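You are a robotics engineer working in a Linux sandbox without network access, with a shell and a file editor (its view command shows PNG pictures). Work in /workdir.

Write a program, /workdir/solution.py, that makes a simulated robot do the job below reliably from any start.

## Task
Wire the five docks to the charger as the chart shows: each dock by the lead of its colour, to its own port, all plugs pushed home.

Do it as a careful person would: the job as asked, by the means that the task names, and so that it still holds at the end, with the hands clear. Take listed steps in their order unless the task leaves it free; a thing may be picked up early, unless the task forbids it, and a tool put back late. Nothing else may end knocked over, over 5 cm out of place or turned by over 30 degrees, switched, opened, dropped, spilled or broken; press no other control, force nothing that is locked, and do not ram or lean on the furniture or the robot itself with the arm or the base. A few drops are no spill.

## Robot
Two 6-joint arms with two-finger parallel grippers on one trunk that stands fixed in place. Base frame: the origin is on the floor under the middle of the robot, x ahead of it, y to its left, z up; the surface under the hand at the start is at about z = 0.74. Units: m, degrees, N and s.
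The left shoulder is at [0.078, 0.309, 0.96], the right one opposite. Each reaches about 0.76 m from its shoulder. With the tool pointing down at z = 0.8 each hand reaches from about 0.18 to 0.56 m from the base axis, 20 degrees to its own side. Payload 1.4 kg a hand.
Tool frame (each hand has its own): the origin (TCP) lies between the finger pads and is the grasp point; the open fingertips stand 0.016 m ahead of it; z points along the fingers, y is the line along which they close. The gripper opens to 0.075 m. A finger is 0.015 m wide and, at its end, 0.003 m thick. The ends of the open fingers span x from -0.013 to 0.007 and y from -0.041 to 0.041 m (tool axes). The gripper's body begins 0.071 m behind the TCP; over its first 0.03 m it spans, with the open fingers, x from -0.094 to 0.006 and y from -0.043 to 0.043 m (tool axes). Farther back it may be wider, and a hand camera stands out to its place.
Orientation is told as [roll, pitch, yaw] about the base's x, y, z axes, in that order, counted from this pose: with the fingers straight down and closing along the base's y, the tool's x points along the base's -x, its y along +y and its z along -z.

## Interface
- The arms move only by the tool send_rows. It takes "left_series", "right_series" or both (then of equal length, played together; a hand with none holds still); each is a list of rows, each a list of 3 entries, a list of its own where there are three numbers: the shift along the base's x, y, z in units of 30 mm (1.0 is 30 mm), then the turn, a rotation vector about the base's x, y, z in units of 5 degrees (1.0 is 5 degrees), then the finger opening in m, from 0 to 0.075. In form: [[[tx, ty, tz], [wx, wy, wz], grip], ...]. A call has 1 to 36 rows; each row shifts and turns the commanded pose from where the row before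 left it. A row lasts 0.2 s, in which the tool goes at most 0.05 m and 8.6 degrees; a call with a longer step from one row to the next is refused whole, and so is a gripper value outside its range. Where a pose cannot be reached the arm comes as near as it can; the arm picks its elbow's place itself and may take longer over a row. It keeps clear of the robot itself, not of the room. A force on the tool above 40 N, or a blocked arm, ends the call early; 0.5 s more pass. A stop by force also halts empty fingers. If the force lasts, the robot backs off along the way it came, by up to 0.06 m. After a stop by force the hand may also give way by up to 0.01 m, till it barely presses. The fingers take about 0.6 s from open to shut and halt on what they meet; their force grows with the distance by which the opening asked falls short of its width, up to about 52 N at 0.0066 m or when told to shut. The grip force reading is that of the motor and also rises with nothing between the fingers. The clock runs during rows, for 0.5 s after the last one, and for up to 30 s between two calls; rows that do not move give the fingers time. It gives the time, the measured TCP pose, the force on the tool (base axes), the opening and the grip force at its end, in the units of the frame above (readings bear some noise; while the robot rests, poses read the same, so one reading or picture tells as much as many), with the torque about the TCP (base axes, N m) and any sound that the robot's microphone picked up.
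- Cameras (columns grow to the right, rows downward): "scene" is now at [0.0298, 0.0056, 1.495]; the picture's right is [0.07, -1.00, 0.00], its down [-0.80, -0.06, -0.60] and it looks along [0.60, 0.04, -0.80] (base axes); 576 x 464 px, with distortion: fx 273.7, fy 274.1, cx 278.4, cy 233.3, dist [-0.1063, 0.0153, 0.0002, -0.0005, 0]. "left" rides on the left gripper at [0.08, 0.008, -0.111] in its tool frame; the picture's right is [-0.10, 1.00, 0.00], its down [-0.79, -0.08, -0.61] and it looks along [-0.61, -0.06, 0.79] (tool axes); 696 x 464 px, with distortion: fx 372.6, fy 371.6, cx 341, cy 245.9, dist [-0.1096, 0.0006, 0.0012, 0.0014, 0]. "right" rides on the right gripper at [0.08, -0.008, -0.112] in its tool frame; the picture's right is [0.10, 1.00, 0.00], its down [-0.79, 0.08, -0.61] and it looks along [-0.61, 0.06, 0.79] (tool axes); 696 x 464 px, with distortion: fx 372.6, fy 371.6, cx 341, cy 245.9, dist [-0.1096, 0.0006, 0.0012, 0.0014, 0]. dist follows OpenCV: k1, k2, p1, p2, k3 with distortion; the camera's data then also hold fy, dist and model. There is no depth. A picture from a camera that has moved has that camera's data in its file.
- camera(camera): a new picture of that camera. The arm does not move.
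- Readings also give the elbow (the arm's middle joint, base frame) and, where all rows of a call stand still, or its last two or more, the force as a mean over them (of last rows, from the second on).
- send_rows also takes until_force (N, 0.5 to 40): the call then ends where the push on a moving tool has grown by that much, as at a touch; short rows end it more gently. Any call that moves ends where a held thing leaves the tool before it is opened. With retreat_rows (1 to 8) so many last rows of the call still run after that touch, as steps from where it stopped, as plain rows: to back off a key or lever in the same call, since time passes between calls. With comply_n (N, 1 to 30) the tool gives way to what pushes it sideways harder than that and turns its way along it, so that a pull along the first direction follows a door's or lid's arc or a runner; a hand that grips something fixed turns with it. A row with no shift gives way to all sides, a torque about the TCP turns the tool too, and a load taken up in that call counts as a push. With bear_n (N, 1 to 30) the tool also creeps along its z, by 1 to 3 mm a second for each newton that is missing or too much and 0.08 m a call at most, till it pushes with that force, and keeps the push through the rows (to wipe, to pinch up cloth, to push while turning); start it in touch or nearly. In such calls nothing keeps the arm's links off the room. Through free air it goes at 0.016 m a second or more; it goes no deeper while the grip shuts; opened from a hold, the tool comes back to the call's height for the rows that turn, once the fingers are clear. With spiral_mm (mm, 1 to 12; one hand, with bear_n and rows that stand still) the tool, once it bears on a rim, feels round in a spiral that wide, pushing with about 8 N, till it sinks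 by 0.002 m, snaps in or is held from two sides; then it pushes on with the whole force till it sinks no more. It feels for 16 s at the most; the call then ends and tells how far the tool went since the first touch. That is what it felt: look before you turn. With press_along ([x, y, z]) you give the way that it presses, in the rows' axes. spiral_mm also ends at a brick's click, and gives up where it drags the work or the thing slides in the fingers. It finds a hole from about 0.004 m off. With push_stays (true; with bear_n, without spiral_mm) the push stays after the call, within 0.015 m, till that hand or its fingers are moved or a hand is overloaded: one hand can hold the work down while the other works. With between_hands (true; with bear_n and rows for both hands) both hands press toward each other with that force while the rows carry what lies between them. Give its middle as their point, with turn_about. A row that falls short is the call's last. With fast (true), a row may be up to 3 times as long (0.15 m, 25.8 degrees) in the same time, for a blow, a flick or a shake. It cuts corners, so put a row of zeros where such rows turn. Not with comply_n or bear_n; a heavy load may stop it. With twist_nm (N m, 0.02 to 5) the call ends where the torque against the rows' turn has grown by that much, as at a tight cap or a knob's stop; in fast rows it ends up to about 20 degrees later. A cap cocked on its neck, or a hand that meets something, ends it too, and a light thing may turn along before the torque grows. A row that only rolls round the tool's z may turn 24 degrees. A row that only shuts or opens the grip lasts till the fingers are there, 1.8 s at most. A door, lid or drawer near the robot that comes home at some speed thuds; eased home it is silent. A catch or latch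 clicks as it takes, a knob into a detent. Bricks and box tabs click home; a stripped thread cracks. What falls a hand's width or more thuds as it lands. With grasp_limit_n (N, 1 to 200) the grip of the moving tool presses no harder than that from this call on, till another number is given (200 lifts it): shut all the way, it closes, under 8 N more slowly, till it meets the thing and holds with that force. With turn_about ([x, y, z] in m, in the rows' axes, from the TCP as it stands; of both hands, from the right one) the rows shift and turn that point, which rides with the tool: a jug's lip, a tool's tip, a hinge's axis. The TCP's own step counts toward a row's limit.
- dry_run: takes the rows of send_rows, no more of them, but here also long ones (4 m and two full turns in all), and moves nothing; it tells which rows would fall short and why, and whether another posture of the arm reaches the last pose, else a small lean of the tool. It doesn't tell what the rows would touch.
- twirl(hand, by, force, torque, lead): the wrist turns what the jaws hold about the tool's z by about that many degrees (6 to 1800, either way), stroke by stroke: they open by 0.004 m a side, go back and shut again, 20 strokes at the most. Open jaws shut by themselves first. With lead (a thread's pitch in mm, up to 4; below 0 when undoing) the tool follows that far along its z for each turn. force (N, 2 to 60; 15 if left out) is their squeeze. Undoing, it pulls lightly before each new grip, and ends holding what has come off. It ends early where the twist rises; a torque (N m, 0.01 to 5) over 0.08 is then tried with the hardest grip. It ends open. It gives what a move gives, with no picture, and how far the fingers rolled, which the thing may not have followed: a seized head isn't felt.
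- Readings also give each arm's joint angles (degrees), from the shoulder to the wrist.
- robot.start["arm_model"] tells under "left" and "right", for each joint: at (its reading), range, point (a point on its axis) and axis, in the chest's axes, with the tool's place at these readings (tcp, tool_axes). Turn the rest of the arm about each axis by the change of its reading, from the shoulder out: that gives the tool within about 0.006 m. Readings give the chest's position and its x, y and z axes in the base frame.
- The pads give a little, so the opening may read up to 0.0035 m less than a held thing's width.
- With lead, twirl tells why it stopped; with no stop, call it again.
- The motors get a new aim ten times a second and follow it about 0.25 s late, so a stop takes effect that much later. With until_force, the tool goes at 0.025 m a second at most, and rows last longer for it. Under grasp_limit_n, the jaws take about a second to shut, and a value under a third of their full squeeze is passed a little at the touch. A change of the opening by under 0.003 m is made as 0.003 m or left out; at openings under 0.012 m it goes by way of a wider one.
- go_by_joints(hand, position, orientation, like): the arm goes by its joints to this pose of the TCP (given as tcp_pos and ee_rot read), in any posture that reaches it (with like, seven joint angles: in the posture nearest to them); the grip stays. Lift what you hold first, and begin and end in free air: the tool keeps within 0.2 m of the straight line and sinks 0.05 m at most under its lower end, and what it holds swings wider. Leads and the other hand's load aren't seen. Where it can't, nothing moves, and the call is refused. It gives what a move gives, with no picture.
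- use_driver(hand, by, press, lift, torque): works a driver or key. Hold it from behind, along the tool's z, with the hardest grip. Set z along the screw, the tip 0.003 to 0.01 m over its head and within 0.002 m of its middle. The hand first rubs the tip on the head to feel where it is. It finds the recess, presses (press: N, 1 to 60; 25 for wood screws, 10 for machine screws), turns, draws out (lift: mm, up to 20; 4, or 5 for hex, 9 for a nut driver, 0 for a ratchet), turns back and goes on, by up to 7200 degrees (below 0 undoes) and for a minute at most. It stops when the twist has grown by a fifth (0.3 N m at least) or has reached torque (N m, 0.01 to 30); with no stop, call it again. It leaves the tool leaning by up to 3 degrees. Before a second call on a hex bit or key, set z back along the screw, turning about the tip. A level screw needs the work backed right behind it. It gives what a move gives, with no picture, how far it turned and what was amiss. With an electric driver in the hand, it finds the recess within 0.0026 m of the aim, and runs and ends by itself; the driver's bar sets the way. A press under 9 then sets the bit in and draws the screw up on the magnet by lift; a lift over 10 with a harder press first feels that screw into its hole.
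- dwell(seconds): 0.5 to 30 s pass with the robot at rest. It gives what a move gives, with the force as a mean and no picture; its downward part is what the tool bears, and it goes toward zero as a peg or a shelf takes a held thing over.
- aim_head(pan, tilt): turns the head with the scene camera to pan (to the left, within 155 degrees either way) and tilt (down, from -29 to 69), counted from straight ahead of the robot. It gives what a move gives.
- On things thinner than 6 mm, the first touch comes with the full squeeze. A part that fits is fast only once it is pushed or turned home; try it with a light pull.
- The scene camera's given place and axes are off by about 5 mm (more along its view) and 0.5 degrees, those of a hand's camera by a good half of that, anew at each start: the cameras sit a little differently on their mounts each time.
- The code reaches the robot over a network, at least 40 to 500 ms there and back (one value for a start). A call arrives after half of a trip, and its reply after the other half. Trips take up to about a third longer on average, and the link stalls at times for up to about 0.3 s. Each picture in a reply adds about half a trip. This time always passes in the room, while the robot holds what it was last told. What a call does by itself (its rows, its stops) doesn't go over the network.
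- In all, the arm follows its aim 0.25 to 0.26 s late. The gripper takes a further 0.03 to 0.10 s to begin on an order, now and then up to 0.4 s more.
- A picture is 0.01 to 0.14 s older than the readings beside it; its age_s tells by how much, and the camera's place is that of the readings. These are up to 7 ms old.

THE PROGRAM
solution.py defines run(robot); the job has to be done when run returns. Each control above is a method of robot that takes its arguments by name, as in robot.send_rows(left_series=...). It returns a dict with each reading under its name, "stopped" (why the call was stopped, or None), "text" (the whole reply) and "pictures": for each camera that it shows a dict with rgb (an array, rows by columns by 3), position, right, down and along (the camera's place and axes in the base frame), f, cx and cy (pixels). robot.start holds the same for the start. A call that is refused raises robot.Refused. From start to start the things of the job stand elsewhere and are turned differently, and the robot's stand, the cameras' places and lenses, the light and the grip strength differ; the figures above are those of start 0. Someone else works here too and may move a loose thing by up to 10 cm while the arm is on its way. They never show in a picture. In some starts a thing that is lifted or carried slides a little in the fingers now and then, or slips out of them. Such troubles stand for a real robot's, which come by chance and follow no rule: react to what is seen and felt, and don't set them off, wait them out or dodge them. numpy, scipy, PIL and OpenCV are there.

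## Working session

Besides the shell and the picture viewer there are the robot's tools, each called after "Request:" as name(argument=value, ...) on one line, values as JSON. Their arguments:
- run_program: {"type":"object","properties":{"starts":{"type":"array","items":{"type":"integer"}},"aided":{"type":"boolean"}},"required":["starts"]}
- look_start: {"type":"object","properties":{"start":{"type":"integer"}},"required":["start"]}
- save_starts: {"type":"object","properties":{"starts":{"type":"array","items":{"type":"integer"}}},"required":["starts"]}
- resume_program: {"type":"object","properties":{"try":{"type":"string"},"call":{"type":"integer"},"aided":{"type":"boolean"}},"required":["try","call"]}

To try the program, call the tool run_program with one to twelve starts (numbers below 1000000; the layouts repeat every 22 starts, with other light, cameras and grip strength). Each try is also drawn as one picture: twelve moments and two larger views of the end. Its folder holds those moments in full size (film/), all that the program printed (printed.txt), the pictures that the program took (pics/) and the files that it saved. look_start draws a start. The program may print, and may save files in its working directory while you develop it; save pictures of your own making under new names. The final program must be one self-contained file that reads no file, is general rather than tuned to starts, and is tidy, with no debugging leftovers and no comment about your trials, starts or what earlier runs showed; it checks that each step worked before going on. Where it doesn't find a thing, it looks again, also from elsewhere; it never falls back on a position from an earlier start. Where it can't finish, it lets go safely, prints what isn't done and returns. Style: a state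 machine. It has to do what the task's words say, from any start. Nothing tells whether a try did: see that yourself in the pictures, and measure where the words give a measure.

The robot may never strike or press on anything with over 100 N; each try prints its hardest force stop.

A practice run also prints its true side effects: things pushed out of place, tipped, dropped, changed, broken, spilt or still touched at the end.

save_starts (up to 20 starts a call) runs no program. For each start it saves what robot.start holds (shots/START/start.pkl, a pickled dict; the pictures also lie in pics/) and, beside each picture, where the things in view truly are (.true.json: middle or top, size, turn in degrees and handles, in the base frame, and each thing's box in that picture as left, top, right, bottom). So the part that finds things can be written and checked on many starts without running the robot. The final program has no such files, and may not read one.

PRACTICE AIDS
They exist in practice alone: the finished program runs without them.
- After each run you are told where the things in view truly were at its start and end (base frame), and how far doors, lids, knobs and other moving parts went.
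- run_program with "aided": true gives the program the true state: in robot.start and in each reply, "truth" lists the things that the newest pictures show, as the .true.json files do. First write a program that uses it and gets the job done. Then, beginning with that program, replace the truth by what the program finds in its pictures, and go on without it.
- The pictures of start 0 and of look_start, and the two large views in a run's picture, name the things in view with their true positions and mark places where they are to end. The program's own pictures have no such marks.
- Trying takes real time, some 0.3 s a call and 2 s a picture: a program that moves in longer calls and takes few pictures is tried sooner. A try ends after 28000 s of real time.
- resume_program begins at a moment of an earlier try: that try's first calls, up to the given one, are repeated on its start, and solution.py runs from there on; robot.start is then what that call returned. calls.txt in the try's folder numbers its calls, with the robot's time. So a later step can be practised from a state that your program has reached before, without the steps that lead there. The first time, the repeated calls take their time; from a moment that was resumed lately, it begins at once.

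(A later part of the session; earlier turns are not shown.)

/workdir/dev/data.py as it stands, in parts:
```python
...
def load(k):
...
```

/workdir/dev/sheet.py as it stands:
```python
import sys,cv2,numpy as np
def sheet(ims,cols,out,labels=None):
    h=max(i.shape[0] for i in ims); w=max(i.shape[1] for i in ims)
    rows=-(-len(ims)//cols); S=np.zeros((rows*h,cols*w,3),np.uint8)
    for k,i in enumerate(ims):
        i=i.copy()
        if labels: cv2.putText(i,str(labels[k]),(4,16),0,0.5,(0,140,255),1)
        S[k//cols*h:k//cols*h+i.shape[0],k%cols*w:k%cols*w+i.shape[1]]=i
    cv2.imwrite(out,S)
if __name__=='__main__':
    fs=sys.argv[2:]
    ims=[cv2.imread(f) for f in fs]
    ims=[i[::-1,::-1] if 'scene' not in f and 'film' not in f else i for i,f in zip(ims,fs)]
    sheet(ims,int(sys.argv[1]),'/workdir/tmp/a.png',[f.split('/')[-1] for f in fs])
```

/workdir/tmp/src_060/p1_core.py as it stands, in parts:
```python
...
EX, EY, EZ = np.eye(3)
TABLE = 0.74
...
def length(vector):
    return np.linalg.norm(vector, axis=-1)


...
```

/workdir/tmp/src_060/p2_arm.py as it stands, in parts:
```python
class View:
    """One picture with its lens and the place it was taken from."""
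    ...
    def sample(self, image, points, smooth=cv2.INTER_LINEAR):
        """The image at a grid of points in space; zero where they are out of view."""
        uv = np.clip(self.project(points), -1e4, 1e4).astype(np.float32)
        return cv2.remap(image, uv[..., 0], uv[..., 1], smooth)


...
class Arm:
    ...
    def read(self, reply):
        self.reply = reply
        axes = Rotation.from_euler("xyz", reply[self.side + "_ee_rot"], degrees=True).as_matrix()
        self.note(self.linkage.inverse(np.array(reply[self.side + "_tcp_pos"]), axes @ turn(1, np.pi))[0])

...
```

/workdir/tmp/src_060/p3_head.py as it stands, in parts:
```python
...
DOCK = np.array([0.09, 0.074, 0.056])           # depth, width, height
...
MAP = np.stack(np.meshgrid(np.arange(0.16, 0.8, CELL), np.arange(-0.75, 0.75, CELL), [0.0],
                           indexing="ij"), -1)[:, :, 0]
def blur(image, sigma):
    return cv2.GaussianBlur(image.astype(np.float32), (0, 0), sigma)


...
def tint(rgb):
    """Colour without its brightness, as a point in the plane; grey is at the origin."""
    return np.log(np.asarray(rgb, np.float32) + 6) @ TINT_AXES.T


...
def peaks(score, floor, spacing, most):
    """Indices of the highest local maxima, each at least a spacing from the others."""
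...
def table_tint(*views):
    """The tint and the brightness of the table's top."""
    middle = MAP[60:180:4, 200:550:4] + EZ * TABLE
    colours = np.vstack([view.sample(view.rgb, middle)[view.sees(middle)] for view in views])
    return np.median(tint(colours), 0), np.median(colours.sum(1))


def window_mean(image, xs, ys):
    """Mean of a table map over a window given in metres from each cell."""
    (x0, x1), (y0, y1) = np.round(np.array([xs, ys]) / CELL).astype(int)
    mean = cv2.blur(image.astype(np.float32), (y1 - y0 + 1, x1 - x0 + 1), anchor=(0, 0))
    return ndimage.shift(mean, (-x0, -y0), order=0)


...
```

Request:
run_program(starts=[243,244,247,252,253,254,255,260,262,263,242,249], aided=true)

```text
start 243: the program ran to its end; ended at 985 s after 419 calls; force stops 1, the hardest at 40 N; side effects: none; picture: runs/060_start243/film.png
truly, at the start (base frame, m): blue lead middle [0.378, -0.005, 0.742]; blue flat plug middle [0.368, 0.241, 0.745], turned 2.0 degrees; blue small plug middle [0.389, -0.251, 0.745], turned -178.0 degrees; green lead middle [0.286, -0.116, 0.742]; green flat plug middle [0.306, 0.128, 0.745], turned -3.0 degrees; green small plug middle [0.27, -0.36, 0.745], turned 175.0 degrees; pink lead middle [0.44, -0.035, 0.742]; pink flat plug middle [0.448, 0.211, 0.745], turned -2.0 degrees; pink small plug middle [0.433, -0.281, 0.745], turned 178.0 degrees; yellow lead middle [0.292, -0.003, 0.743]; yellow flat plug middle [0.274, 0.235, 0.745], turned -3.0 degrees; yellow small plug middle [0.313, -0.242, 0.745], turned 180.0 degrees; red lead middle [0.349, -0.084, 0.742]; red flat plug middle [0.349, 0.162, 0.745], turned 0.0 degrees; red small plug middle [0.349, -0.328, 0.745], turned -180.0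 degrees; cordless face brush middle [0.563, -0.25, 0.865], turned -90.0 degrees
truly, at the end (base frame, m): blue lead middle [0.384, 0.208, 0.754]; blue flat plug middle [0.501, 0.032, 0.773], turned 89.0 degrees; blue small plug middle [0.421, 0.38, 0.774], turned -89.0 degrees; green lead middle [0.393, 0.182, 0.756]; green flat plug middle [0.501, 0.067, 0.773], turned 90.0 degrees; green small plug middle [0.42, 0.29, 0.774], turned -90.0 degrees; pink lead middle [0.38, -0.136, 0.753]; pink flat plug middle [0.501, -0.041, 0.774], turned -90.0 degrees; pink small plug middle [0.501, -0.25, 0.774], turned -90.0 degrees; yellow lead middle [0.391, -0.191, 0.757]; yellow flat plug middle [0.501, -0.005, 0.774], turned -90.0 degrees; yellow small plug middle [0.421, -0.39, 0.774], turned -91.0 degrees; red lead middle [0.401, -0.273, 0.761]; red flat plug middle [0.501, -0.077, 0.774], turned -90.0 degrees; red small plug middle [0.42, -0.479, 0.774], turned -93.0 degrees; cordless nail buffer middle [0.483, -0.48, 0.861], turned -90.0 degrees
chart: the blue lead joins dock 1 and port 2, from the left
chart: the green lead joins dock 2 and port 1, from the left
chart: the pink lead joins dock 3 and port 4, from the left
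chart: the red lead joins dock 5 and port 5, from the left
chart: the yellow lead joins dock 4 and port 3, from the left
the red lead's dock plug is home
the pink lead's dock plug is home
the red lead's charger plug is home
the yellow lead's dock plug is home
the yellow lead's charger plug is home
the pink lead's charger plug is home
the blue lead's dock plug is home
grasp: the fingers closed to 0.0101 m on the blue lead's charger plug
the blue lead's charger plug is home
the green lead's dock plug is home
the green lead's charger plug is home
all five docks are wired

start 244: the program ran to its end; ended at 1205 s after 460 calls; force stops 0; side effects: none; picture: runs/060_start244/film.png
truly, at the start (base frame, m): blue lead middle [0.498, 0.06, 0.742]; blue flat plug middle [0.543, 0.302, 0.745], turned -5.0 degrees; blue small plug middle [0.452, -0.183, 0.745], turned 171.0 degrees; green lead middle [0.326, 0.146, 0.742]; green flat plug middle [0.32, 0.392, 0.745], turned 1.0 degrees; green small plug middle [0.332, -0.099, 0.745], turned -179.0 degrees; pink lead middle [0.502, 0.096, 0.743]; pink flat plug middle [0.473, 0.335, 0.745], turned 5.0 degrees; pink small plug middle [0.516, -0.142, 0.745], turned 174.0 degrees; yellow lead middle [0.365, 0.18, 0.742]; yellow flat plug middle [0.359, 0.426, 0.745], turned 1.0 degrees; yellow small plug middle [0.371, -0.066, 0.745], turned -179.0 degrees; red lead middle [0.41, 0.11, 0.742]; red flat plug middle [0.409, 0.356, 0.745], turned 0.0 degrees; red small plug middle [0.41, -0.135, 0.745], turned -180.0 degrees; cordless nail buffer middle [0.533, -0.33, 0.861], turned -90.0 degrees
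truly, at the end (base frame, m): blue lead middle [0.43, 0.353, 0.756]; blue flat plug middle [0.551, 0.181, 0.774], turned 90.0 degrees; blue small plug middle [0.471, 0.53, 0.774], turned -89.0 degrees; green lead middle [0.396, 0.307, 0.758]; green flat plug middle [0.551, 0.217, 0.774], turned -90.0 degrees; green small plug middle [0.469, 0.44, 0.773], turned -90.0 degrees; pink lead middle [0.43, 0.016, 0.753]; pink flat plug middle [0.551, 0.109, 0.774], turned -90.0 degrees; pink small plug middle [0.551, -0.1, 0.774], turned -90.0 degrees; yellow lead middle [0.441, -0.041, 0.757]; yellow flat plug middle [0.551, 0.145, 0.774], turned -90.0 degrees; yellow small plug middle [0.471, -0.239, 0.774], turned -91.0 degrees; red lead middle [0.447, -0.121, 0.758]; red flat plug middle [0.551, 0.073, 0.773], turned -89.0 degrees; red small plug middle [0.469, -0.328, 0.773], turned -96.0 degrees; cordless toothbrush middle [0.533, 0.53, 0.883], turned -90.0 degrees
chart: the blue lead joins dock 1 and port 2, from the left
chart: the green lead joins dock 2 and port 1, from the left
chart: the pink lead joins dock 3 and port 4, from the left
chart: the red lead joins dock 5 and port 5, from the left
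chart: the yellow lead joins dock 4 and port 3, from the left
the red lead's dock plug is home
the pink lead's dock plug is home
grasp: something is in the fingers' way at the blue lead's charger plug
grasp: the fingers closed to 0.0171 m on the red lead's charger plug
the yellow lead's dock plug is home
the red lead's charger plug is home
grasp: something is in the fingers' way at the yellow lead's charger plug
the yellow lead's charger plug is home
the pink lead's charger plug is home
the blue lead's dock plug is home
the blue lead's charger plug is home
the green lead's dock plug is home
the green lead's charger plug is home
all five docks are wired

start 247: the program ran to its end; ended at 946 s after 403 calls; force stops 0; side effects: none; picture: runs/060_start247/film.png
truly, at the start (base frame, m): blue lead middle [0.515, -0.065, 0.743]; blue flat plug middle [0.563, 0.176, 0.745], turned -3.0 degrees; blue small plug middle [0.451, -0.302, 0.745], turned 170.0 degrees; green lead middle [0.35, -0.114, 0.742]; green flat plug middle [0.358, 0.132, 0.745], turned -2.0 degrees; green small plug middle [0.341, -0.359, 0.745], turned 178.0 degrees; pink lead middle [0.504, -0.042, 0.742]; pink flat plug middle [0.515, 0.197, 0.745], turned -5.0 degrees; pink small plug middle [0.492, -0.281, 0.745], turned 169.0 degrees; yellow lead middle [0.407, 0.081, 0.743]; yellow flat plug middle [0.425, 0.323, 0.745], turned -5.0 degrees; yellow small plug middle [0.394, -0.16, 0.745], turned -179.0 degrees; red lead middle [0.417, -0.061, 0.743]; red flat plug middle [0.433, 0.178, 0.745], turned -3.0 degrees; red small plug middle [0.405, -0.302, 0.745], turned 176.0 degrees; cordless toothbrush middle [0.533, 0.38, 0.883], turned -90.0 degrees
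truly, at the end (base frame, m): blue lead middle [0.425, 0.192, 0.755]; blue flat plug middle [0.551, 0.031, 0.774], turned -90.0 degrees; blue small plug middle [0.471, 0.38, 0.774], turned -89.0 degrees; green lead middle [0.396, 0.157, 0.759]; green flat plug middle [0.551, 0.067, 0.773], turned -90.0 degrees; green small plug middle [0.47, 0.29, 0.774], turned -90.0 degrees; pink lead middle [0.43, -0.134, 0.753]; pink flat plug middle [0.551, -0.041, 0.774], turned -90.0 degrees; pink small plug middle [0.551, -0.25, 0.774], turned -90.0 degrees; yellow lead middle [0.44, -0.191, 0.757]; yellow flat plug middle [0.551, -0.005, 0.774], turned -89.0 degrees; yellow small plug middle [0.471, -0.389, 0.774], turned -91.0 degrees; red lead middle [0.452, -0.274, 0.761]; red flat plug middle [0.551, -0.077, 0.773], turned -89.0 degrees; red small plug middle [0.47, -0.479, 0.774], turned -92.0 degrees; cordless nail buffer middle [0.533, -0.48, 0.861], turned -90.0 degrees
find_layout: only 4 docks in view
find_layout: only 4 docks in view
find_layout: only 4 docks in view
find_layout: only 4 docks in view
find_layout: only 4 docks in view
find_layout: only 4 docks in view
chart: the blue lead joins dock 1 and port 2, from the left
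chart: the green lead joins dock 2 and port 1, from the left
chart: the pink lead joins dock 3 and port 4, from the left
chart: the red lead joins dock 5 and port 5, from the left
chart: the yellow lead joins dock 4 and port 3, from the left
the red lead's dock plug is home
the yellow lead's dock plug is home
the pink lead's dock plug is home
the red lead's charger plug is home
the yellow lead's charger plug is home
the pink lead's charger plug is home
the blue lead's dock plug is home
the blue lead's charger plug is home
the green lead's dock plug is home
the green lead's charger plug is home
all five docks are wired

start 252: the program ran to its end; ended at 1038 s after 414 calls; force stops 0; side effects: none; picture: runs/060_start252/film.png
truly, at the start (base frame, m): blue lead middle [0.436, 0.018, 0.742]; blue flat plug middle [0.421, 0.263, 0.745], turned 4.0 degrees; blue small plug middle [0.451, -0.228, 0.745], turned -176.0 degrees; green lead middle [0.328, -0.167, 0.742]; green flat plug middle [0.322, 0.079, 0.745], turned 1.0 degrees; green small plug middle [0.335, -0.411, 0.745], turned -179.0 degrees; pink lead middle [0.529, -0.111, 0.742]; pink flat plug middle [0.574, 0.131, 0.745], turned -11.0 degrees; pink small plug middle [0.484, -0.353, 0.745], turned 169.0 degrees; yellow lead middle [0.389, -0.047, 0.743]; yellow flat plug middle [0.389, 0.198, 0.745], turned -2.0 degrees; yellow small plug middle [0.383, -0.291, 0.745], turned -179.0 degrees; red lead middle [0.399, -0.219, 0.743]; red flat plug middle [0.409, 0.016, 0.745], turned -5.0 degrees; red small plug middle [0.43, -0.457, 0.745], turned -176.0 degrees; cordless face brush middle [0.613, -0.3, 0.865], turned -90.0 degrees
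truly, at the end (base frame, m): blue lead middle [0.427, 0.149, 0.756]; blue flat plug middle [0.551, -0.019, 0.773], turned 90.0 degrees; blue small plug middle [0.471, 0.33, 0.774], turned -89.0 degrees; green lead middle [0.396, 0.108, 0.758]; green flat plug middle [0.551, 0.017, 0.774], turned -90.0 degrees; green small plug middle [0.47, 0.24, 0.774], turned -90.0 degrees; pink lead middle [0.43, -0.186, 0.753]; pink flat plug middle [0.551, -0.091, 0.774], turned -90.0 degrees; pink small plug middle [0.551, -0.3, 0.774], turned -90.0 degrees; yellow lead middle [0.44, -0.241, 0.757]; yellow flat plug middle [0.551, -0.055, 0.774], turned -90.0 degrees; yellow small plug middle [0.471, -0.44, 0.774], turned -91.0 degrees; red lead middle [0.452, -0.324, 0.761]; red flat plug middle [0.551, -0.127, 0.773], turned -89.0 degrees; red small plug middle [0.47, -0.53, 0.774], turned -91.0 degrees; cordless foot file middle [0.533, -0.44, 0.86], turned -90.0 degrees
chart: the blue lead joins dock 1 and port 2, from the left
chart: the green lead joins dock 2 and port 1, from the left
chart: the pink lead joins dock 3 and port 4, from the left
chart: the red lead joins dock 5 and port 5, from the left
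chart: the yellow lead joins dock 4 and port 3, from the left
the red lead's dock plug is home
the yellow lead's dock plug is home
the pink lead's dock plug is home
the red lead's charger plug is home
the yellow lead's charger plug is home
grasp: something is in the fingers' way at the pink lead's charger plug
grasp: something is in the fingers' way at the pink lead's charger plug
the pink lead's charger plug is home
the blue lead's dock plug is home
the blue lead's charger plug is home
the green lead's dock plug is home
the green lead's charger plug is home
all five docks are wired

start 253: the program ran to its end; ended at 897 s after 381 calls; force stops 0; side effects: none; picture: runs/060_start253/film.png
truly, at the start (base frame, m): blue lead middle [0.428, 0.074, 0.742]; blue flat plug middle [0.415, 0.32, 0.745], turned 3.0 degrees; blue small plug middle [0.441, -0.172, 0.745], turned -177.0 degrees; green lead middle [0.346, -0.101, 0.742]; green flat plug middle [0.347, 0.145, 0.745], turned -1.0 degrees; green small plug middle [0.345, -0.345, 0.745], turned 180.0 degrees; pink lead middle [0.477, -0.041, 0.744]; pink flat plug middle [0.505, 0.199, 0.745], turned -7.0 degrees; pink small plug middle [0.471, -0.285, 0.746], turned 180.0 degrees; yellow lead middle [0.368, 0.008, 0.742]; yellow flat plug middle [0.355, 0.254, 0.745], turned 3.0 degrees; yellow small plug middle [0.381, -0.238, 0.745], turned -177.0 degrees; red lead middle [0.467, -0.172, 0.742]; red flat plug middle [0.525, 0.064, 0.745], turned -10.0 degrees; red small plug middle [0.407, -0.408, 0.745], turned 165.0 degrees; cordless foot file middle [0.533, -0.39, 0.86], turned -90.0 degrees
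truly, at the end (base frame, m): blue lead middle [0.434, 0.19, 0.756]; blue flat plug middle [0.551, 0.031, 0.774], turned -90.0 degrees; blue small plug middle [0.471, 0.38, 0.774], turned -89.0 degrees; green lead middle [0.396, 0.158, 0.758]; green flat plug middle [0.551, 0.067, 0.774], turned -89.0 degrees; green small plug middle [0.47, 0.29, 0.774], turned -90.0 degrees; pink lead middle [0.43, -0.137, 0.754]; pink flat plug middle [0.551, -0.041, 0.774], turned -90.0 degrees; pink small plug middle [0.551, -0.25, 0.774], turned -90.0 degrees; yellow lead middle [0.44, -0.191, 0.758]; yellow flat plug middle [0.551, -0.005, 0.774], turned -90.0 degrees; yellow small plug middle [0.471, -0.39, 0.774], turned -91.0 degrees; red lead middle [0.454, -0.275, 0.758]; red flat plug middle [0.551, -0.077, 0.773], turned -90.0 degrees; red small plug middle [0.47, -0.48, 0.774], turned -91.0 degrees; cordless nail buffer middle [0.533, -0.48, 0.861], turned -90.0 degrees
chart: the blue lead joins dock 1 and port 2, from the left
chart: the green lead joins dock 2 and port 1, from the left
chart: the pink lead joins dock 3 and port 4, from the left
chart: the red lead joins dock 5 and port 5, from the left
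chart: the yellow lead joins dock 4 and port 3, from the left
the red lead's dock plug is home
the yellow lead's dock plug is home
the pink lead's dock plug is home
the yellow lead's charger plug is home
the pink lead's charger plug is home
the red lead's charger plug is home
the blue lead's dock plug is home
the blue lead's charger plug is home
the green lead's dock plug is home
the green lead's charger plug is home
all five docks are wired

start 254: the program ran to its end; ended at 1034 s after 452 calls; force stops 0; side effects: none; picture: runs/060_start254/film.png
truly, at the start (base frame, m): blue lead middle [0.388, 0.178, 0.742]; blue flat plug middle [0.376, 0.423, 0.745], turned 3.0 degrees; blue small plug middle [0.4, -0.068, 0.745], turned -177.0 degrees; green lead middle [0.29, 0.14, 0.742]; green flat plug middle [0.281, 0.386, 0.745], turned 2.0 degrees; green small plug middle [0.298, -0.105, 0.745], turned -178.0 degrees; pink lead middle [0.45, 0.103, 0.742]; pink flat plug middle [0.445, 0.349, 0.745], turned 1.0 degrees; pink small plug middle [0.454, -0.143, 0.745], turned -179.0 degrees; yellow lead middle [0.333, 0.18, 0.742]; yellow flat plug middle [0.33, 0.426, 0.745], turned 1.0 degrees; yellow small plug middle [0.338, -0.066, 0.745], turned -179.0 degrees; red lead middle [0.371, 0.011, 0.742]; red flat plug middle [0.358, 0.257, 0.745], turned 3.0 degrees; red small plug middle [0.382, -0.234, 0.745], turned -177.0 degrees; cordless flosser middle [0.483, 0.44, 0.881], turned -90.0 degrees
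truly, at the end (base frame, m): blue lead middle [0.379, 0.341, 0.756]; blue flat plug middle [0.501, 0.181, 0.773], turned -90.0 degrees; blue small plug middle [0.421, 0.53, 0.774], turned -89.0 degrees; green lead middle [0.346, 0.306, 0.758]; green flat plug middle [0.501, 0.217, 0.773], turned -90.0 degrees; green small plug middle [0.42, 0.44, 0.774], turned -90.0 degrees; pink lead middle [0.38, 0.015, 0.753]; pink flat plug middle [0.501, 0.109, 0.773], turned -90.0 degrees; pink small plug middle [0.501, -0.1, 0.773], turned -91.0 degrees; yellow lead middle [0.39, -0.041, 0.757]; yellow flat plug middle [0.501, 0.145, 0.774], turned -90.0 degrees; yellow small plug middle [0.421, -0.24, 0.774], turned -91.0 degrees; red lead middle [0.402, -0.125, 0.762]; red flat plug middle [0.501, 0.073, 0.774], turned -90.0 degrees; red small plug middle [0.42, -0.33, 0.774], turned -91.0 degrees; cordless toothbrush middle [0.483, 0.53, 0.883], turned -90.0 degrees
chart: the blue lead joins dock 1 and port 2, from the left
chart: the green lead joins dock 2 and port 1, from the left
chart: the pink lead joins dock 3 and port 4, from the left
chart: the red lead joins dock 5 and port 5, from the left
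chart: the yellow lead joins dock 4 and port 3, from the left
the red lead's dock plug is home
the pink lead's dock plug is home
the red lead's charger plug is home
the yellow lead's dock plug is home
the yellow lead's charger plug is home
the pink lead's charger plug is home
the blue lead's dock plug is home
the blue lead's charger plug is home
the green lead's dock plug is home
the green lead's charger plug is home
all five docks are wired

start 255: the program ran to its end; ended at 927 s after 363 calls; force stops 0; side effects: none; picture: runs/060_start255/film.png
truly, at the start (base frame, m): blue lead middle [0.357, 0.034, 0.742]; blue flat plug middle [0.377, 0.277, 0.745], turned -4.0 degrees; blue small plug middle [0.349, -0.212, 0.745], turned 177.0 degrees; green lead middle [0.289, -0.055, 0.742]; green flat plug middle [0.28, 0.19, 0.745], turned 2.0 degrees; green small plug middle [0.298, -0.3, 0.745], turned -178.0 degrees; pink lead middle [0.485, -0.056, 0.742]; pink flat plug middle [0.482, 0.19, 0.745], turned 1.0 degrees; pink small plug middle [0.488, -0.302, 0.745], turned -179.0 degrees; yellow lead middle [0.331, -0.075, 0.743]; yellow flat plug middle [0.332, 0.17, 0.745], turned 0.0 degrees; yellow small plug middle [0.344, -0.319, 0.745], turned -172.0 degrees; red lead middle [0.334, -0.119, 0.744]; red flat plug middle [0.368, 0.123, 0.745], turned -4.0 degrees; red small plug middle [0.306, -0.361, 0.745], turned 176.0 degrees; cordless face brush middle [0.563, -0.25, 0.865], turned -90.0 degrees
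truly, at the end (base frame, m): blue lead middle [0.383, 0.19, 0.756]; blue flat plug middle [0.501, 0.031, 0.773], turned -91.0 degrees; blue small plug middle [0.421, 0.38, 0.774], turned -89.0 degrees; green lead middle [0.346, 0.157, 0.758]; green flat plug middle [0.501, 0.067, 0.774], turned -90.0 degrees; green small plug middle [0.419, 0.29, 0.774], turned -89.0 degrees; pink lead middle [0.381, -0.134, 0.753]; pink flat plug middle [0.501, -0.041, 0.773], turned -90.0 degrees; pink small plug middle [0.501, -0.25, 0.774], turned -90.0 degrees; yellow lead middle [0.399, -0.192, 0.757]; yellow flat plug middle [0.501, -0.005, 0.774], turned -90.0 degrees; yellow small plug middle [0.421, -0.39, 0.774], turned -91.0 degrees; red lead middle [0.398, -0.273, 0.761]; red flat plug middle [0.501, -0.077, 0.774], turned -89.0 degrees; red small plug middle [0.42, -0.48, 0.774], turned -91.0 degrees; cordless nail buffer middle [0.483, -0.48, 0.861], turned -90.0 degrees
chart: the blue lead joins dock 1 and port 2, from the left
chart: the green lead joins dock 2 and port 1, from the left
chart: the pink lead joins dock 3 and port 4, from the left
chart: the red lead joins dock 5 and port 5, from the left
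chart: the yellow lead joins dock 4 and port 3, from the left
the red lead's dock plug is home
the yellow lead's dock plug is home
the pink lead's dock plug is home
the red lead's charger plug is home
the yellow lead's charger plug is home
the pink lead's charger plug is home
the blue lead's dock plug is home
the blue lead's charger plug is home
the green lead's dock plug is home
the green lead's charger plug is home
all five docks are wired

start 260: the program ran to its end; ended at 1178 s after 498 calls; force stops 0; side effects: none; picture: runs/060_start260/film.png
truly, at the start (base frame, m): blue lead middle [0.429, 0.108, 0.742]; blue flat plug middle [0.426, 0.354, 0.745], turned 1.0 degrees; blue small plug middle [0.431, -0.138, 0.745], turned -179.0 degrees; green lead middle [0.395, -0.075, 0.746]; green flat plug middle [0.333, 0.157, 0.745], turned 12.0 degrees; green small plug middle [0.433, -0.307, 0.745], turned 176.0 degrees; pink lead middle [0.523, 0.039, 0.742]; pink flat plug middle [0.506, 0.285, 0.745], turned 4.0 degrees; pink small plug middle [0.54, -0.206, 0.745], turned -171.0 degrees; yellow lead middle [0.374, 0.125, 0.744]; yellow flat plug middle [0.368, 0.371, 0.745], turned -1.0 degrees; yellow small plug middle [0.375, -0.121, 0.75], turned -180.0 degrees; red lead middle [0.379, 0.021, 0.743]; red flat plug middle [0.413, 0.257, 0.745], turned -16.0 degrees; red small plug middle [0.362, -0.218, 0.745], turned 173.0 degrees; cordless foot file middle [0.533, -0.29, 0.86], turned -90.0 degrees
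truly, at the end (base frame, m): blue lead middle [0.426, 0.292, 0.755]; blue flat plug middle [0.551, 0.131, 0.774], turned -90.0 degrees; blue small plug middle [0.471, 0.48, 0.774], turned -90.0 degrees; green lead middle [0.396, 0.256, 0.759]; green flat plug middle [0.551, 0.167, 0.774], turned -90.0 degrees; green small plug middle [0.47, 0.39, 0.774], turned -90.0 degrees; pink lead middle [0.43, -0.037, 0.752]; pink flat plug middle [0.551, 0.059, 0.774], turned -90.0 degrees; pink small plug middle [0.551, -0.15, 0.774], turned -90.0 degrees; yellow lead middle [0.446, -0.086, 0.758]; yellow flat plug middle [0.551, 0.095, 0.774], turned -90.0 degrees; yellow small plug middle [0.471, -0.29, 0.774], turned -91.0 degrees; red lead middle [0.447, -0.17, 0.761]; red flat plug middle [0.551, 0.023, 0.774], turned -89.0 degrees; red small plug middle [0.47, -0.38, 0.774], turned -91.0 degrees; cordless toothbrush middle [0.533, 0.48, 0.883], turned -90.0 degrees
chart: the blue lead joins dock 1 and port 2, from the left
chart: the green lead joins dock 2 and port 1, from the left
chart: the pink lead joins dock 3 and port 4, from the left
chart: the red lead joins dock 5 and port 5, from the left
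chart: the yellow lead joins dock 4 and port 3, from the left
the red lead's dock plug is home
the yellow lead's dock plug is home
the pink lead's dock plug is home
the red lead's charger plug is home
grasp: something is in the fingers' way at the yellow lead's charger plug
the pink lead's charger plug is home
grasp: something is in the fingers' way at the yellow lead's charger plug
the yellow lead's charger plug is home
the blue lead's dock plug is home
the blue lead's charger plug is home
the green lead's dock plug is home
the green lead's charger plug is home
the red lead's dock plug is not home
the red lead's dock plug is in, to be looked at
all five docks are wired

start 262: the program ran to its end; ended at 1085 s after 498 calls; force stops 0; side effects: none; picture: runs/060_start262/film.png
truly, at the start (base frame, m): blue lead middle [0.433, 0.131, 0.742]; blue flat plug middle [0.426, 0.377, 0.745], turned 2.0 degrees; blue small plug middle [0.44, -0.115, 0.745], turned -178.0 degrees; green lead middle [0.336, 0.054, 0.743]; green flat plug middle [0.328, 0.301, 0.746], turned 2.0 degrees; green small plug middle [0.336, -0.19, 0.745], turned 178.0 degrees; pink lead middle [0.516, 0.023, 0.742]; pink flat plug middle [0.57, 0.263, 0.745], turned -13.0 degrees; pink small plug middle [0.462, -0.217, 0.745], turned 167.0 degrees; yellow lead middle [0.373, 0.047, 0.742]; yellow flat plug middle [0.383, 0.29, 0.745], turned 5.0 degrees; yellow small plug middle [0.369, -0.198, 0.745], turned 178.0 degrees; red lead middle [0.359, 0.143, 0.743]; red flat plug middle [0.328, 0.385, 0.745], turned 8.0 degrees; red small plug middle [0.4, -0.097, 0.745], turned -168.0 degrees; cordless flosser middle [0.533, 0.39, 0.881], turned -90.0 degrees
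truly, at the end (base frame, m): blue lead middle [0.423, 0.295, 0.754]; blue flat plug middle [0.551, 0.131, 0.774], turned -91.0 degrees; blue small plug middle [0.471, 0.48, 0.774], turned -89.0 degrees; green lead middle [0.396, 0.256, 0.759]; green flat plug middle [0.551, 0.167, 0.774], turned -91.0 degrees; green small plug middle [0.47, 0.39, 0.774], turned -90.0 degrees; pink lead middle [0.43, -0.036, 0.753]; pink flat plug middle [0.551, 0.059, 0.774], turned -90.0 degrees; pink small plug middle [0.551, -0.15, 0.774], turned -90.0 degrees; yellow lead middle [0.441, -0.092, 0.756]; yellow flat plug middle [0.551, 0.095, 0.774], turned -90.0 degrees; yellow small plug middle [0.471, -0.29, 0.774], turned -90.0 degrees; red lead middle [0.45, -0.174, 0.767]; red flat plug middle [0.551, 0.023, 0.774], turned -89.0 degrees; red small plug middle [0.47, -0.38, 0.774], turned -91.0 degrees; cordless toothbrush middle [0.533, 0.48, 0.883], turned -90.0 degrees
chart: the blue lead joins dock 1 and port 2, from the left
chart: the green lead joins dock 2 and port 1, from the left
chart: the pink lead joins dock 3 and port 4, from the left
chart: the red lead joins dock 5 and port 5, from the left
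chart: the yellow lead joins dock 4 and port 3, from the left
the red lead's dock plug is home
the yellow lead's dock plug is home
the pink lead's dock plug is home
the red lead's charger plug is home
grasp: something is in the fingers' way at the yellow lead's charger plug
the yellow lead's charger plug is home
the pink lead's charger plug is home
the blue lead's dock plug is home
the blue lead's charger plug is home
the green lead's dock plug is home
the green lead's charger plug is home
all five docks are wired

start 263: the program ran to its end; ended at 847 s after 380 calls; force stops 0; side effects: none; picture: runs/060_start263/film.png
truly, at the start (base frame, m): blue lead middle [0.322, 0.057, 0.742]; blue flat plug middle [0.286, 0.299, 0.745], turned 7.0 degrees; blue small plug middle [0.353, -0.186, 0.745], turned -176.0 degrees; green lead middle [0.229, -0.109, 0.742]; green flat plug middle [0.224, 0.137, 0.745], turned 1.0 degrees; green small plug middle [0.234, -0.354, 0.745], turned -179.0 degrees; pink lead middle [0.367, -0.062, 0.742]; pink flat plug middle [0.381, 0.183, 0.745], turned -3.0 degrees; pink small plug middle [0.355, -0.308, 0.745], turned 176.0 degrees; yellow lead middle [0.307, 0.012, 0.743]; yellow flat plug middle [0.333, 0.255, 0.745], turned -5.0 degrees; yellow small plug middle [0.279, -0.229, 0.745], turned 174.0 degrees; red lead middle [0.3, -0.09, 0.744]; red flat plug middle [0.302, 0.149, 0.748], turned -6.0 degrees; red small plug middle [0.293, -0.329, 0.745], turned 174.0 degrees; cordless flosser middle [0.433, 0.29, 0.881], turned -90.0 degrees
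truly, at the end (base frame, m): blue lead middle [0.327, 0.201, 0.756]; blue flat plug middle [0.451, 0.031, 0.774], turned 90.0 degrees; blue small plug middle [0.371, 0.38, 0.774], turned -89.0 degrees; green lead middle [0.297, 0.156, 0.757]; green flat plug middle [0.451, 0.067, 0.773], turned -90.0 degrees; green small plug middle [0.37, 0.29, 0.774], turned -90.0 degrees; pink lead middle [0.329, -0.139, 0.754]; pink flat plug middle [0.451, -0.041, 0.774], turned -90.0 degrees; pink small plug middle [0.451, -0.25, 0.774], turned -90.0 degrees; yellow lead middle [0.341, -0.19, 0.754]; yellow flat plug middle [0.451, -0.005, 0.774], turned -90.0 degrees; yellow small plug middle [0.371, -0.39, 0.774], turned -91.0 degrees; red lead middle [0.35, -0.274, 0.767]; red flat plug middle [0.451, -0.077, 0.774], turned -90.0 degrees; red small plug middle [0.37, -0.48, 0.774], turned -91.0 degrees; cordless nail buffer middle [0.433, -0.48, 0.861], turned -90.0 degrees
chart: the blue lead joins dock 1 and port 2, from the left
chart: the green lead joins dock 2 and port 1, from the left
chart: the pink lead joins dock 3 and port 4, from the left
chart: the red lead joins dock 5 and port 5, from the left
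chart: the yellow lead joins dock 4 and port 3, from the left
the red lead's dock plug is home
the yellow lead's dock plug is home
the pink lead's dock plug is home
the red lead's charger plug is home
the pink lead's charger plug is home
the yellow lead's charger plug is home
the blue lead's dock plug is home
the blue lead's charger plug is home
the green lead's dock plug is home
the green lead's charger plug is home
all five docks are wired

start 242: the program ran to its end; ended at 957 s after 383 calls; force stops 0; side effects: none; picture: runs/060_start242/film.png
truly, at the start (base frame, m): blue lead middle [0.449, -0.026, 0.743]; blue flat plug middle [0.45, 0.219, 0.745], turned 0.0 degrees; blue small plug middle [0.456, -0.27, 0.746], turned -178.0 degrees; green lead middle [0.451, -0.186, 0.744]; green flat plug middle [0.519, 0.048, 0.746], turned -17.0 degrees; green small plug middle [0.393, -0.422, 0.745], turned 166.0 degrees; pink lead middle [0.514, -0.036, 0.742]; pink flat plug middle [0.516, 0.209, 0.745], turned 0.0 degrees; pink small plug middle [0.511, -0.283, 0.745], turned 180.0 degrees; yellow lead middle [0.332, -0.011, 0.742]; yellow flat plug middle [0.344, 0.234, 0.745], turned -3.0 degrees; yellow small plug middle [0.32, -0.257, 0.745], turned 177.0 degrees; red lead middle [0.389, -0.079, 0.742]; red flat plug middle [0.402, 0.167, 0.745], turned -3.0 degrees; red small plug middle [0.377, -0.323, 0.745], turned 177.0 degrees; cordless toothbrush middle [0.533, 0.38, 0.883], turned -90.0 degrees
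truly, at the end (base frame, m): blue lead middle [0.426, 0.192, 0.755]; blue flat plug middle [0.551, 0.031, 0.774], turned -90.0 degrees; blue small plug middle [0.471, 0.38, 0.774], turned -89.0 degrees; green lead middle [0.396, 0.156, 0.76]; green flat plug middle [0.551, 0.067, 0.774], turned -90.0 degrees; green small plug middle [0.47, 0.29, 0.774], turned -90.0 degrees; pink lead middle [0.43, -0.133, 0.753]; pink flat plug middle [0.551, -0.041, 0.774], turned -90.0 degrees; pink small plug middle [0.551, -0.25, 0.773], turned -90.0 degrees; yellow lead middle [0.441, -0.191, 0.757]; yellow flat plug middle [0.551, -0.005, 0.774], turned -89.0 degrees; yellow small plug middle [0.471, -0.39, 0.774], turned -90.0 degrees; red lead middle [0.451, -0.274, 0.76]; red flat plug middle [0.551, -0.077, 0.774], turned -89.0 degrees; red small plug middle [0.47, -0.479, 0.774], turned -92.0 degrees; cordless nail buffer middle [0.533, -0.48, 0.861], turned -90.0 degrees
chart: the blue lead joins dock 1 and port 2, from the left
chart: the green lead joins dock 2 and port 1, from the left
chart: the pink lead joins dock 3 and port 4, from the left
chart: the red lead joins dock 5 and port 5, from the left
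chart: the yellow lead joins dock 4 and port 3, from the left
the red lead's dock plug is home
the yellow lead's dock plug is home
the pink lead's dock plug is home
the red lead's charger plug is home
the yellow lead's charger plug is home
the pink lead's charger plug is home
grasp: something is in the fingers' way at the blue lead's dock plug
the blue lead's dock plug is home
the blue lead's charger plug is home
the green lead's dock plug is home
the green lead's charger plug is home
all five docks are wired

start 249: the program ran to its end; ended at 1562 s after 622 calls; force stops 0; side effects: none; picture: runs/060_start249/film.png
truly, at the start (base frame, m): blue lead middle [0.403, 0.07, 0.742]; blue flat plug middle [0.403, 0.316, 0.745], turned 0.0 degrees; blue small plug middle [0.403, -0.176, 0.745], turned -180.0 degrees; green lead middle [0.309, -0.032, 0.742]; green flat plug middle [0.308, 0.213, 0.745], turned 1.0 degrees; green small plug middle [0.315, -0.277, 0.745], turned -179.0 degrees; pink lead middle [0.467, 0.037, 0.742]; pink flat plug middle [0.446, 0.282, 0.745], turned 5.0 degrees; pink small plug middle [0.487, -0.209, 0.745], turned -175.0 degrees; yellow lead middle [0.38, 0.178, 0.744]; yellow flat plug middle [0.375, 0.421, 0.745], turned 4.0 degrees; yellow small plug middle [0.329, -0.055, 0.745], turned 155.0 degrees; red lead middle [0.332, 0.057, 0.748]; red flat plug middle [0.361, 0.298, 0.748], turned 56.0 degrees; red small plug middle [0.347, -0.187, 0.746], turned -128.0 degrees; cordless flosser middle [0.483, 0.39, 0.881], turned -90.0 degrees
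truly, at the end (base frame, m): blue lead middle [0.375, 0.293, 0.755]; blue flat plug middle [0.501, 0.131, 0.774], turned -90.0 degrees; blue small plug middle [0.421, 0.48, 0.774], turned -89.0 degrees; green lead middle [0.346, 0.257, 0.759]; green flat plug middle [0.501, 0.167, 0.774], turned -90.0 degrees; green small plug middle [0.42, 0.39, 0.774], turned -90.0 degrees; pink lead middle [0.381, -0.037, 0.753]; pink flat plug middle [0.501, 0.059, 0.774], turned -90.0 degrees; pink small plug middle [0.501, -0.15, 0.773], turned -90.0 degrees; yellow lead middle [0.39, -0.09, 0.757]; yellow flat plug middle [0.501, 0.095, 0.774], turned -90.0 degrees; yellow small plug middle [0.421, -0.289, 0.774], turned -92.0 degrees; red lead middle [0.399, -0.173, 0.767]; red flat plug middle [0.501, 0.022, 0.774], turned 92.0 degrees; red small plug middle [0.419, -0.378, 0.774], turned 85.0 degrees; cordless toothbrush middle [0.483, 0.48, 0.883], turned -90.0 degrees
chart: the blue lead joins dock 1 and port 2, from the left
chart: the green lead joins dock 2 and port 1, from the left
chart: the pink lead joins dock 3 and port 4, from the left
chart: the red lead joins dock 5 and port 5, from the left
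chart: the yellow lead joins dock 4 and port 3, from the left
the pink lead's dock plug is home
grasp: the fingers closed to 0.0101 m on the red lead's dock plug
the red lead's dock plug is home
the yellow lead's dock plug is home
the red lead's charger plug is home
the pink lead's charger plug is home
grasp: something is in the fingers' way at the yellow lead's charger plug
tug: something is in the fingers' way at the yellow lead's charger plug
the yellow lead's charger plug is home
the blue lead's dock plug is home
the blue lead's charger plug is home
the green lead's dock plug is home
the green lead's charger plug is home
all five docks are wired
```

```bash
cd /workdir; cat dev/data.py | head -40; ls runs/060_start247/pics | head -20; grep -n "STOP" -B6 -A6 runs/060_start243/say.txt | cut -c1-200
```

```text
import pickle,sys,glob,os
for f in sorted(glob.glob('/workdir/src/p*.py')): exec(compile(open(f).read(),f,'exec'))
sys.path.insert(0,'/workdir/dev')
from sheet import sheet
np.set_printoptions(precision=4,suppress=True,linewidth=200)
LAY=pickle.load(open('/workdir/tmp/lay.pkl','rb'))
STARTS=[1,2,3,4,6,8,9,10,13,17]
class Fake:
    def __init__(s,start): s.start=start
def load(k):
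    D=pickle.load(open(f'/workdir/runs/024_start{k}/data.pkl','rb')); out=dict(scene=[],left=[],right=[],d=D['d'],start=D['start'])
    out['arms']={s:Arm(Fake(D['start']),s) for s in SIDES}
    for s,tag,p in D['log']:
        p['rgb']=cv2.imdecode(p['rgb'],1)
        if s=='scene': v=View(p)
        else:
            v=View.__new__(View); v.__dict__.update(p); out['arms'][s].place(v)
        v.tag=tag; out[s].append(v)
    return out
def bgr(a): return np.ascontiguousarray(a[...,::-1])
def loadlog(run):
    D=pickle.load(open(f'/workdir/runs/{run}/log.pkl','rb'))
    D['arms']={s:Arm(Fake(D['start']),s) for s in SIDES}
    for s in SIDES: D['arms'][s].model=D['models'][s]
    D['eye']={}
    for k,e in D.get('eyes',{}).items():
        D['eye'][k]=Eye.__new__(Eye); D['eye'][k].__dict__.update(e)
    def mk(d):
        p=Plug.__new__(Plug); p.thick=THICK; p.__dict__.update(d); return p
    for r in D['log']:
        v=View.__new__(View); v.__dict__.update(r['view']); v.rgb=cv2.imdecode(v.rgb,1); r['side']=v.arm; v.arm=D['arms'].get(v.arm); r.setdefault('held',r.get('what')=='hold'); r['view']=v
        for k in('guess','plug'):
            if k in r: r[k]=mk(r[k])
    return D
def crop(v,point,half=60,z=4,img=None,plugs=()):
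    img=v.rgb if img is None else img
    c=v.project(point).round().astype(int)
    M=np.array([[z,0,-z*(c[0]-half)],[0,z,-z*(c[1]-half)]],float)
    out=cv2.warpAffine(img,M,(2*half*z,2*half*z),flags=cv2.INTER_CUBIC)
    out=bgr(out) if out.ndim==3 else cv2.cvtColor((out.clip(0,1)*255).astype(np.uint8),cv2.COLOR_GRAY2BGR)
000_left.json
000_left.png
000_right.json
000_right.png
000_scene.json
000_scene.png
005_scene.json
005_scene.png
007_scene.json
007_scene.png
009_scene.json
009_scene.png
011_scene.json
011_scene.png
013_scene.json
013_scene.png
015_scene.json
015_scene.png
017_scene.json
017_scene.png
138-      miss [-1.1  0.1] true [ 1. -1.  0.] shift [-0.3 -0.2] score 0.79
139-    hold #240 0.06 [12.1  0.1  5.2] lp 42 tilt 1 true -1
140-      miss [-0.6  0.2] true [ 1.  -0.  -0.4] shift [-0.4  0. ] score 0.80
141--- push #240 t=547 Yf
142-    hold #242 0.06 [12.   0.1  5.2] lp 42 tilt 0 true -1
143-    hold #244 0.06 [12.   0.1  5.2] lp 42 tilt 1 true 0
144:STOP stopped in row 11 (right hand): the arm was blocked; the commanded pose is now the measured one
145-    hold #246 0.06 [12.   0.1  5.1] lp 42 tilt 2 true 1
146:STOP stopped in row 9 (right hand): the force on the tool passed its limit at 40 N (the readings are from after the stop); the commanded pose is now the measured one
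147-HEARD snap
148--- release #248 t=568 Yf
149--- choose #252 t=574 Yf
150--- locate #254 t=579 Pf
151-    at [0.442 0.168] yaw 78 w 16.2 |err [-3. -1.  0.] yaw -0 ttilt 0
152--- plan #256 t=585 Pf
```

```bash
cd /workdir && cat > tmp/ff.py <<'E'
exec(open('/workdir/dev/data.py').read())
import json
def pic(f):
    j=json.load(open(f[:-4]+'.json')); j['rgb']=cv2.imread(f)[...,::-1].copy(); return j
def dock_score(view):
    ground, bright = table_tint(view)
    top = view.sample(view.rgb, MAP + EZ * TABLE)
    hue, light = tint(blur(top, 1)) - ground, top.sum(-1) / bright
    plain = (length(hue) < 0.09) & (light > 0.4)
    white = (hue[..., 1] > 0.08) & (length(hue - [0.08, 0.2]) < 0.2) & (light > 0.45)
    half = DOCK[1] / 2
    score = (window_mean(white, (0.002, 0.02), (-half, half))
             + window_mean(white, (-0.018, -0.004), (-0.008, 0.008)) / 2
             - window_mean(white, (-0.02, -0.002), (0.016, half)) / 2
             - window_mean(white, (-0.02, -0.002), (-half, -0.016)) / 2
             - window_mean(white, (-0.06, -0.03), (-half, half)))
    return top,hue,light,plain,white,score
if __name__=='__main__':
  ims=[]
  for f in sorted(glob.glob('runs/060_start247/pics/0[01]*_scene.png'))[1:4]:
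    v=View(pic(f)); top,hue,light,plain,white,score=dock_score(v)
    pm=window_mean(plain, (-0.1, -0.03), (-.037, .037))
    print(f,[(MAP[tuple(a)][:2].round(2).tolist(),round(float(score[tuple(a)]),2),round(float(pm[tuple(a)]),2)) for a in peaks(score,0.6,np.array([40,35]),8)])
    ims+= [top[::-1,::-1],np.dstack([white*255,plain*120,white*255]).astype(np.uint8)[::-1,::-1]]
  sheet(ims,2,'tmp/a.png')
E
python3 tmp/ff.py
```

```text
runs/060_start247/pics/005_scene.png [([0.18, -0.65], 1.5, 0.0), ([0.18, -0.58], 1.5, 0.0), ([0.18, 0.67], 1.5, 0.0), ([0.58, -0.24], 1.49, 0.71), ([0.5, -0.38], 1.48, 1.0), ([0.5, -0.47], 1.47, 1.0), ([0.49, 0.4], 1.31, 0.98), ([0.19, 0.5], 1.04, 0.0)]
runs/060_start247/pics/007_scene.png [([0.5, -0.47], 1.49, 1.0), ([0.5, -0.38], 1.48, 1.0), ([0.18, 0.64], 1.48, 0.0), ([0.58, -0.24], 1.46, 0.71), ([0.49, 0.4], 1.29, 0.99), ([0.2, -0.51], 1.17, 0.0), ([0.57, 0.73], 1.06, 0.0), ([0.49, 0.31], 1.01, 0.62)]
runs/060_start247/pics/009_scene.png [([0.18, -0.61], 1.5, 0.0), ([0.18, -0.54], 1.5, 0.0), ([0.58, -0.25], 1.49, 0.7), ([0.5, -0.39], 1.49, 1.0), ([0.5, -0.48], 1.48, 1.0), ([0.18, -0.71], 1.25, 0.0), ([0.49, 0.4], 1.2, 1.0), ([0.19, 0.48], 1.01, 0.0)]
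```

View /workdir/tmp/a.png

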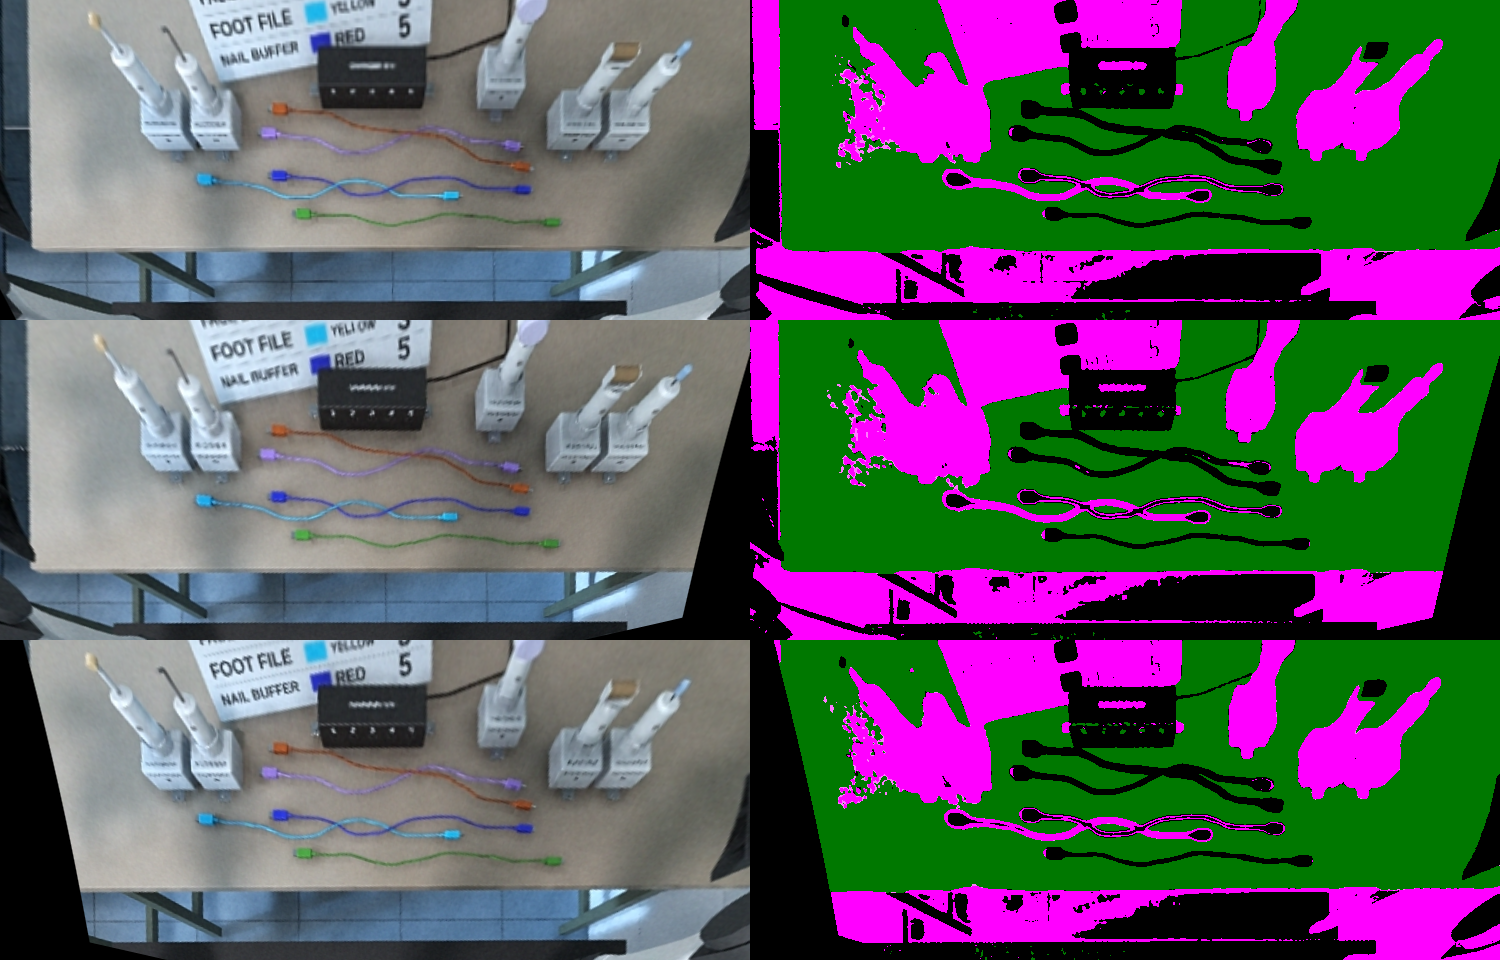

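```bash
cd /workdir && cat > tmp/ff2.py <<'E'
exec(open('/workdir/tmp/ff.py').read().split("if __name__")[0])
files=[]
for d in sorted(glob.glob('runs/0[2-9]*_start*')):
    fs=sorted(glob.glob(d+'/pics/00[4-9]_scene.png'))
    if fs and os.path.exists(d+'/pics/000_scene.png') and len(open(d+'/calls.txt').readlines())>20 and open(d+'/calls.txt').readline().startswith('1 '): files.append(fs[0])
seen={}
for f in files: seen[f.split('/')[1].split('_')[1]]=f
print(len(seen))
def sc(view,th):
    ground, bright = table_tint(view)
    top = view.sample(view.rgb, MAP + EZ * TABLE)
    hue, light = tint(blur(top, 1)) - ground, top.sum(-1) / bright
    plain = (length(hue) < 0.09) & (light > 0.4)
    white = (hue[..., 1] > th) & (length(hue - [0.08, 0.2]) < 0.2) & (light > 0.45)
    half = DOCK[1] / 2
    score = (window_mean(white, (0.002, 0.02), (-half, half))
             + window_mean(white, (-0.018, -0.004), (-0.008, 0.008)) / 2
             - window_mean(white, (-0.02, -0.002), (0.016, half)) / 2
             - window_mean(white, (-0.02, -0.002), (-half, -0.016)) / 2
             - window_mean(white, (-0.06, -0.03), (-half, half)))
    score[window_mean(plain, (-0.1, -0.03), (-half, half)) < 0.4] = 0
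    score[MAP[...,0]>0.62]=0
    return score
R=[]
for k,f in seen.items():
    v=View(pic(f)); row=[]
    S=[sc(v,th) for th in (0.08,0.11,0.14,0.17)]
    for s in S+[np.max(S,0),np.max(S[:3],0)]:
        p=[float(s[tuple(a)]) for a in peaks(s,0.0,np.array([40,35]),6)]; row+=[p[4],p[5]]
    R.append(row)
    if row[0]<1.3 or row[9]>0.9: print(k,np.round(row,2))
R=np.array(R); print('min5',R[:,::2].min(0).round(2),'max6',R[:,1::2].max(0).round(2))
E
python3 tmp/ff2.py
```

```text
55
start13 [1.41 0.92 1.38 0.91 0.89 0.83 0.35 0.35 1.41 0.92 1.41 0.92]
start9 [1.44 1.   1.   0.98 0.94 0.93 0.4  0.36 1.44 1.03 1.44 1.03]
start5 [1.33 1.16 1.37 0.9  0.76 0.62 0.53 0.52 1.37 1.16 1.37 1.16]
start7 [1.28 0.73 1.2  0.77 0.77 0.68 0.54 0.44 1.28 0.92 1.28 0.92]
start19 [1.1  0.79 0.94 0.69 0.64 0.61 0.52 0.46 1.3  0.79 1.3  0.79]
start21 [1.39 0.98 1.16 0.94 0.78 0.68 0.56 0.52 1.4  0.98 1.4  0.98]
start110 [1.29 0.7  1.41 0.66 0.66 0.55 0.22 0.15 1.41 0.7  1.41 0.7 ]
start115 [1.24 0.79 0.83 0.76 0.62 0.61 0.54 0.53 1.29 0.81 1.29 0.81]
start116 [1.41 0.99 1.05 0.91 0.9  0.88 0.46 0.42 1.41 0.99 1.41 0.99]
start121 [1.21 0.67 0.95 0.56 0.49 0.48 0.43 0.42 1.47 0.67 1.47 0.67]
start133 [1.25 0.85 0.73 0.71 0.61 0.6  0.41 0.35 1.25 0.85 1.25 0.85]
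start227 [1.28 0.68 1.34 0.64 0.7  0.55 0.62 0.59 1.34 0.7  1.34 0.7 ]
start229 [1.47 1.04 1.1  1.04 0.96 0.93 0.5  0.39 1.47 1.05 1.47 1.05]
start237 [1.46 0.92 1.45 0.89 0.82 0.71 0.67 0.65 1.46 0.92 1.46 0.92]
start247 [1.01 0.98 1.24 0.65 0.64 0.62 0.54 0.53 1.28 0.98 1.28 0.98]
start249 [1.25 0.73 1.03 0.75 0.8  0.77 0.61 0.56 1.25 0.79 1.25 0.75]
start254 [1.38 0.77 0.85 0.83 0.87 0.81 0.49 0.44 1.38 0.92 1.38 0.92]
start255 [1.39 0.92 1.14 0.93 0.9  0.84 0.52 0.45 1.39 0.93 1.39 0.93]
start263 [1.4  0.93 1.14 0.94 0.97 0.93 0.49 0.49 1.4  0.98 1.4  0.98]
min5 [1.01 0.73 0.49 0.15 1.25 1.25] max6 [1.16 1.04 0.93 0.65 1.16 1.16]
```

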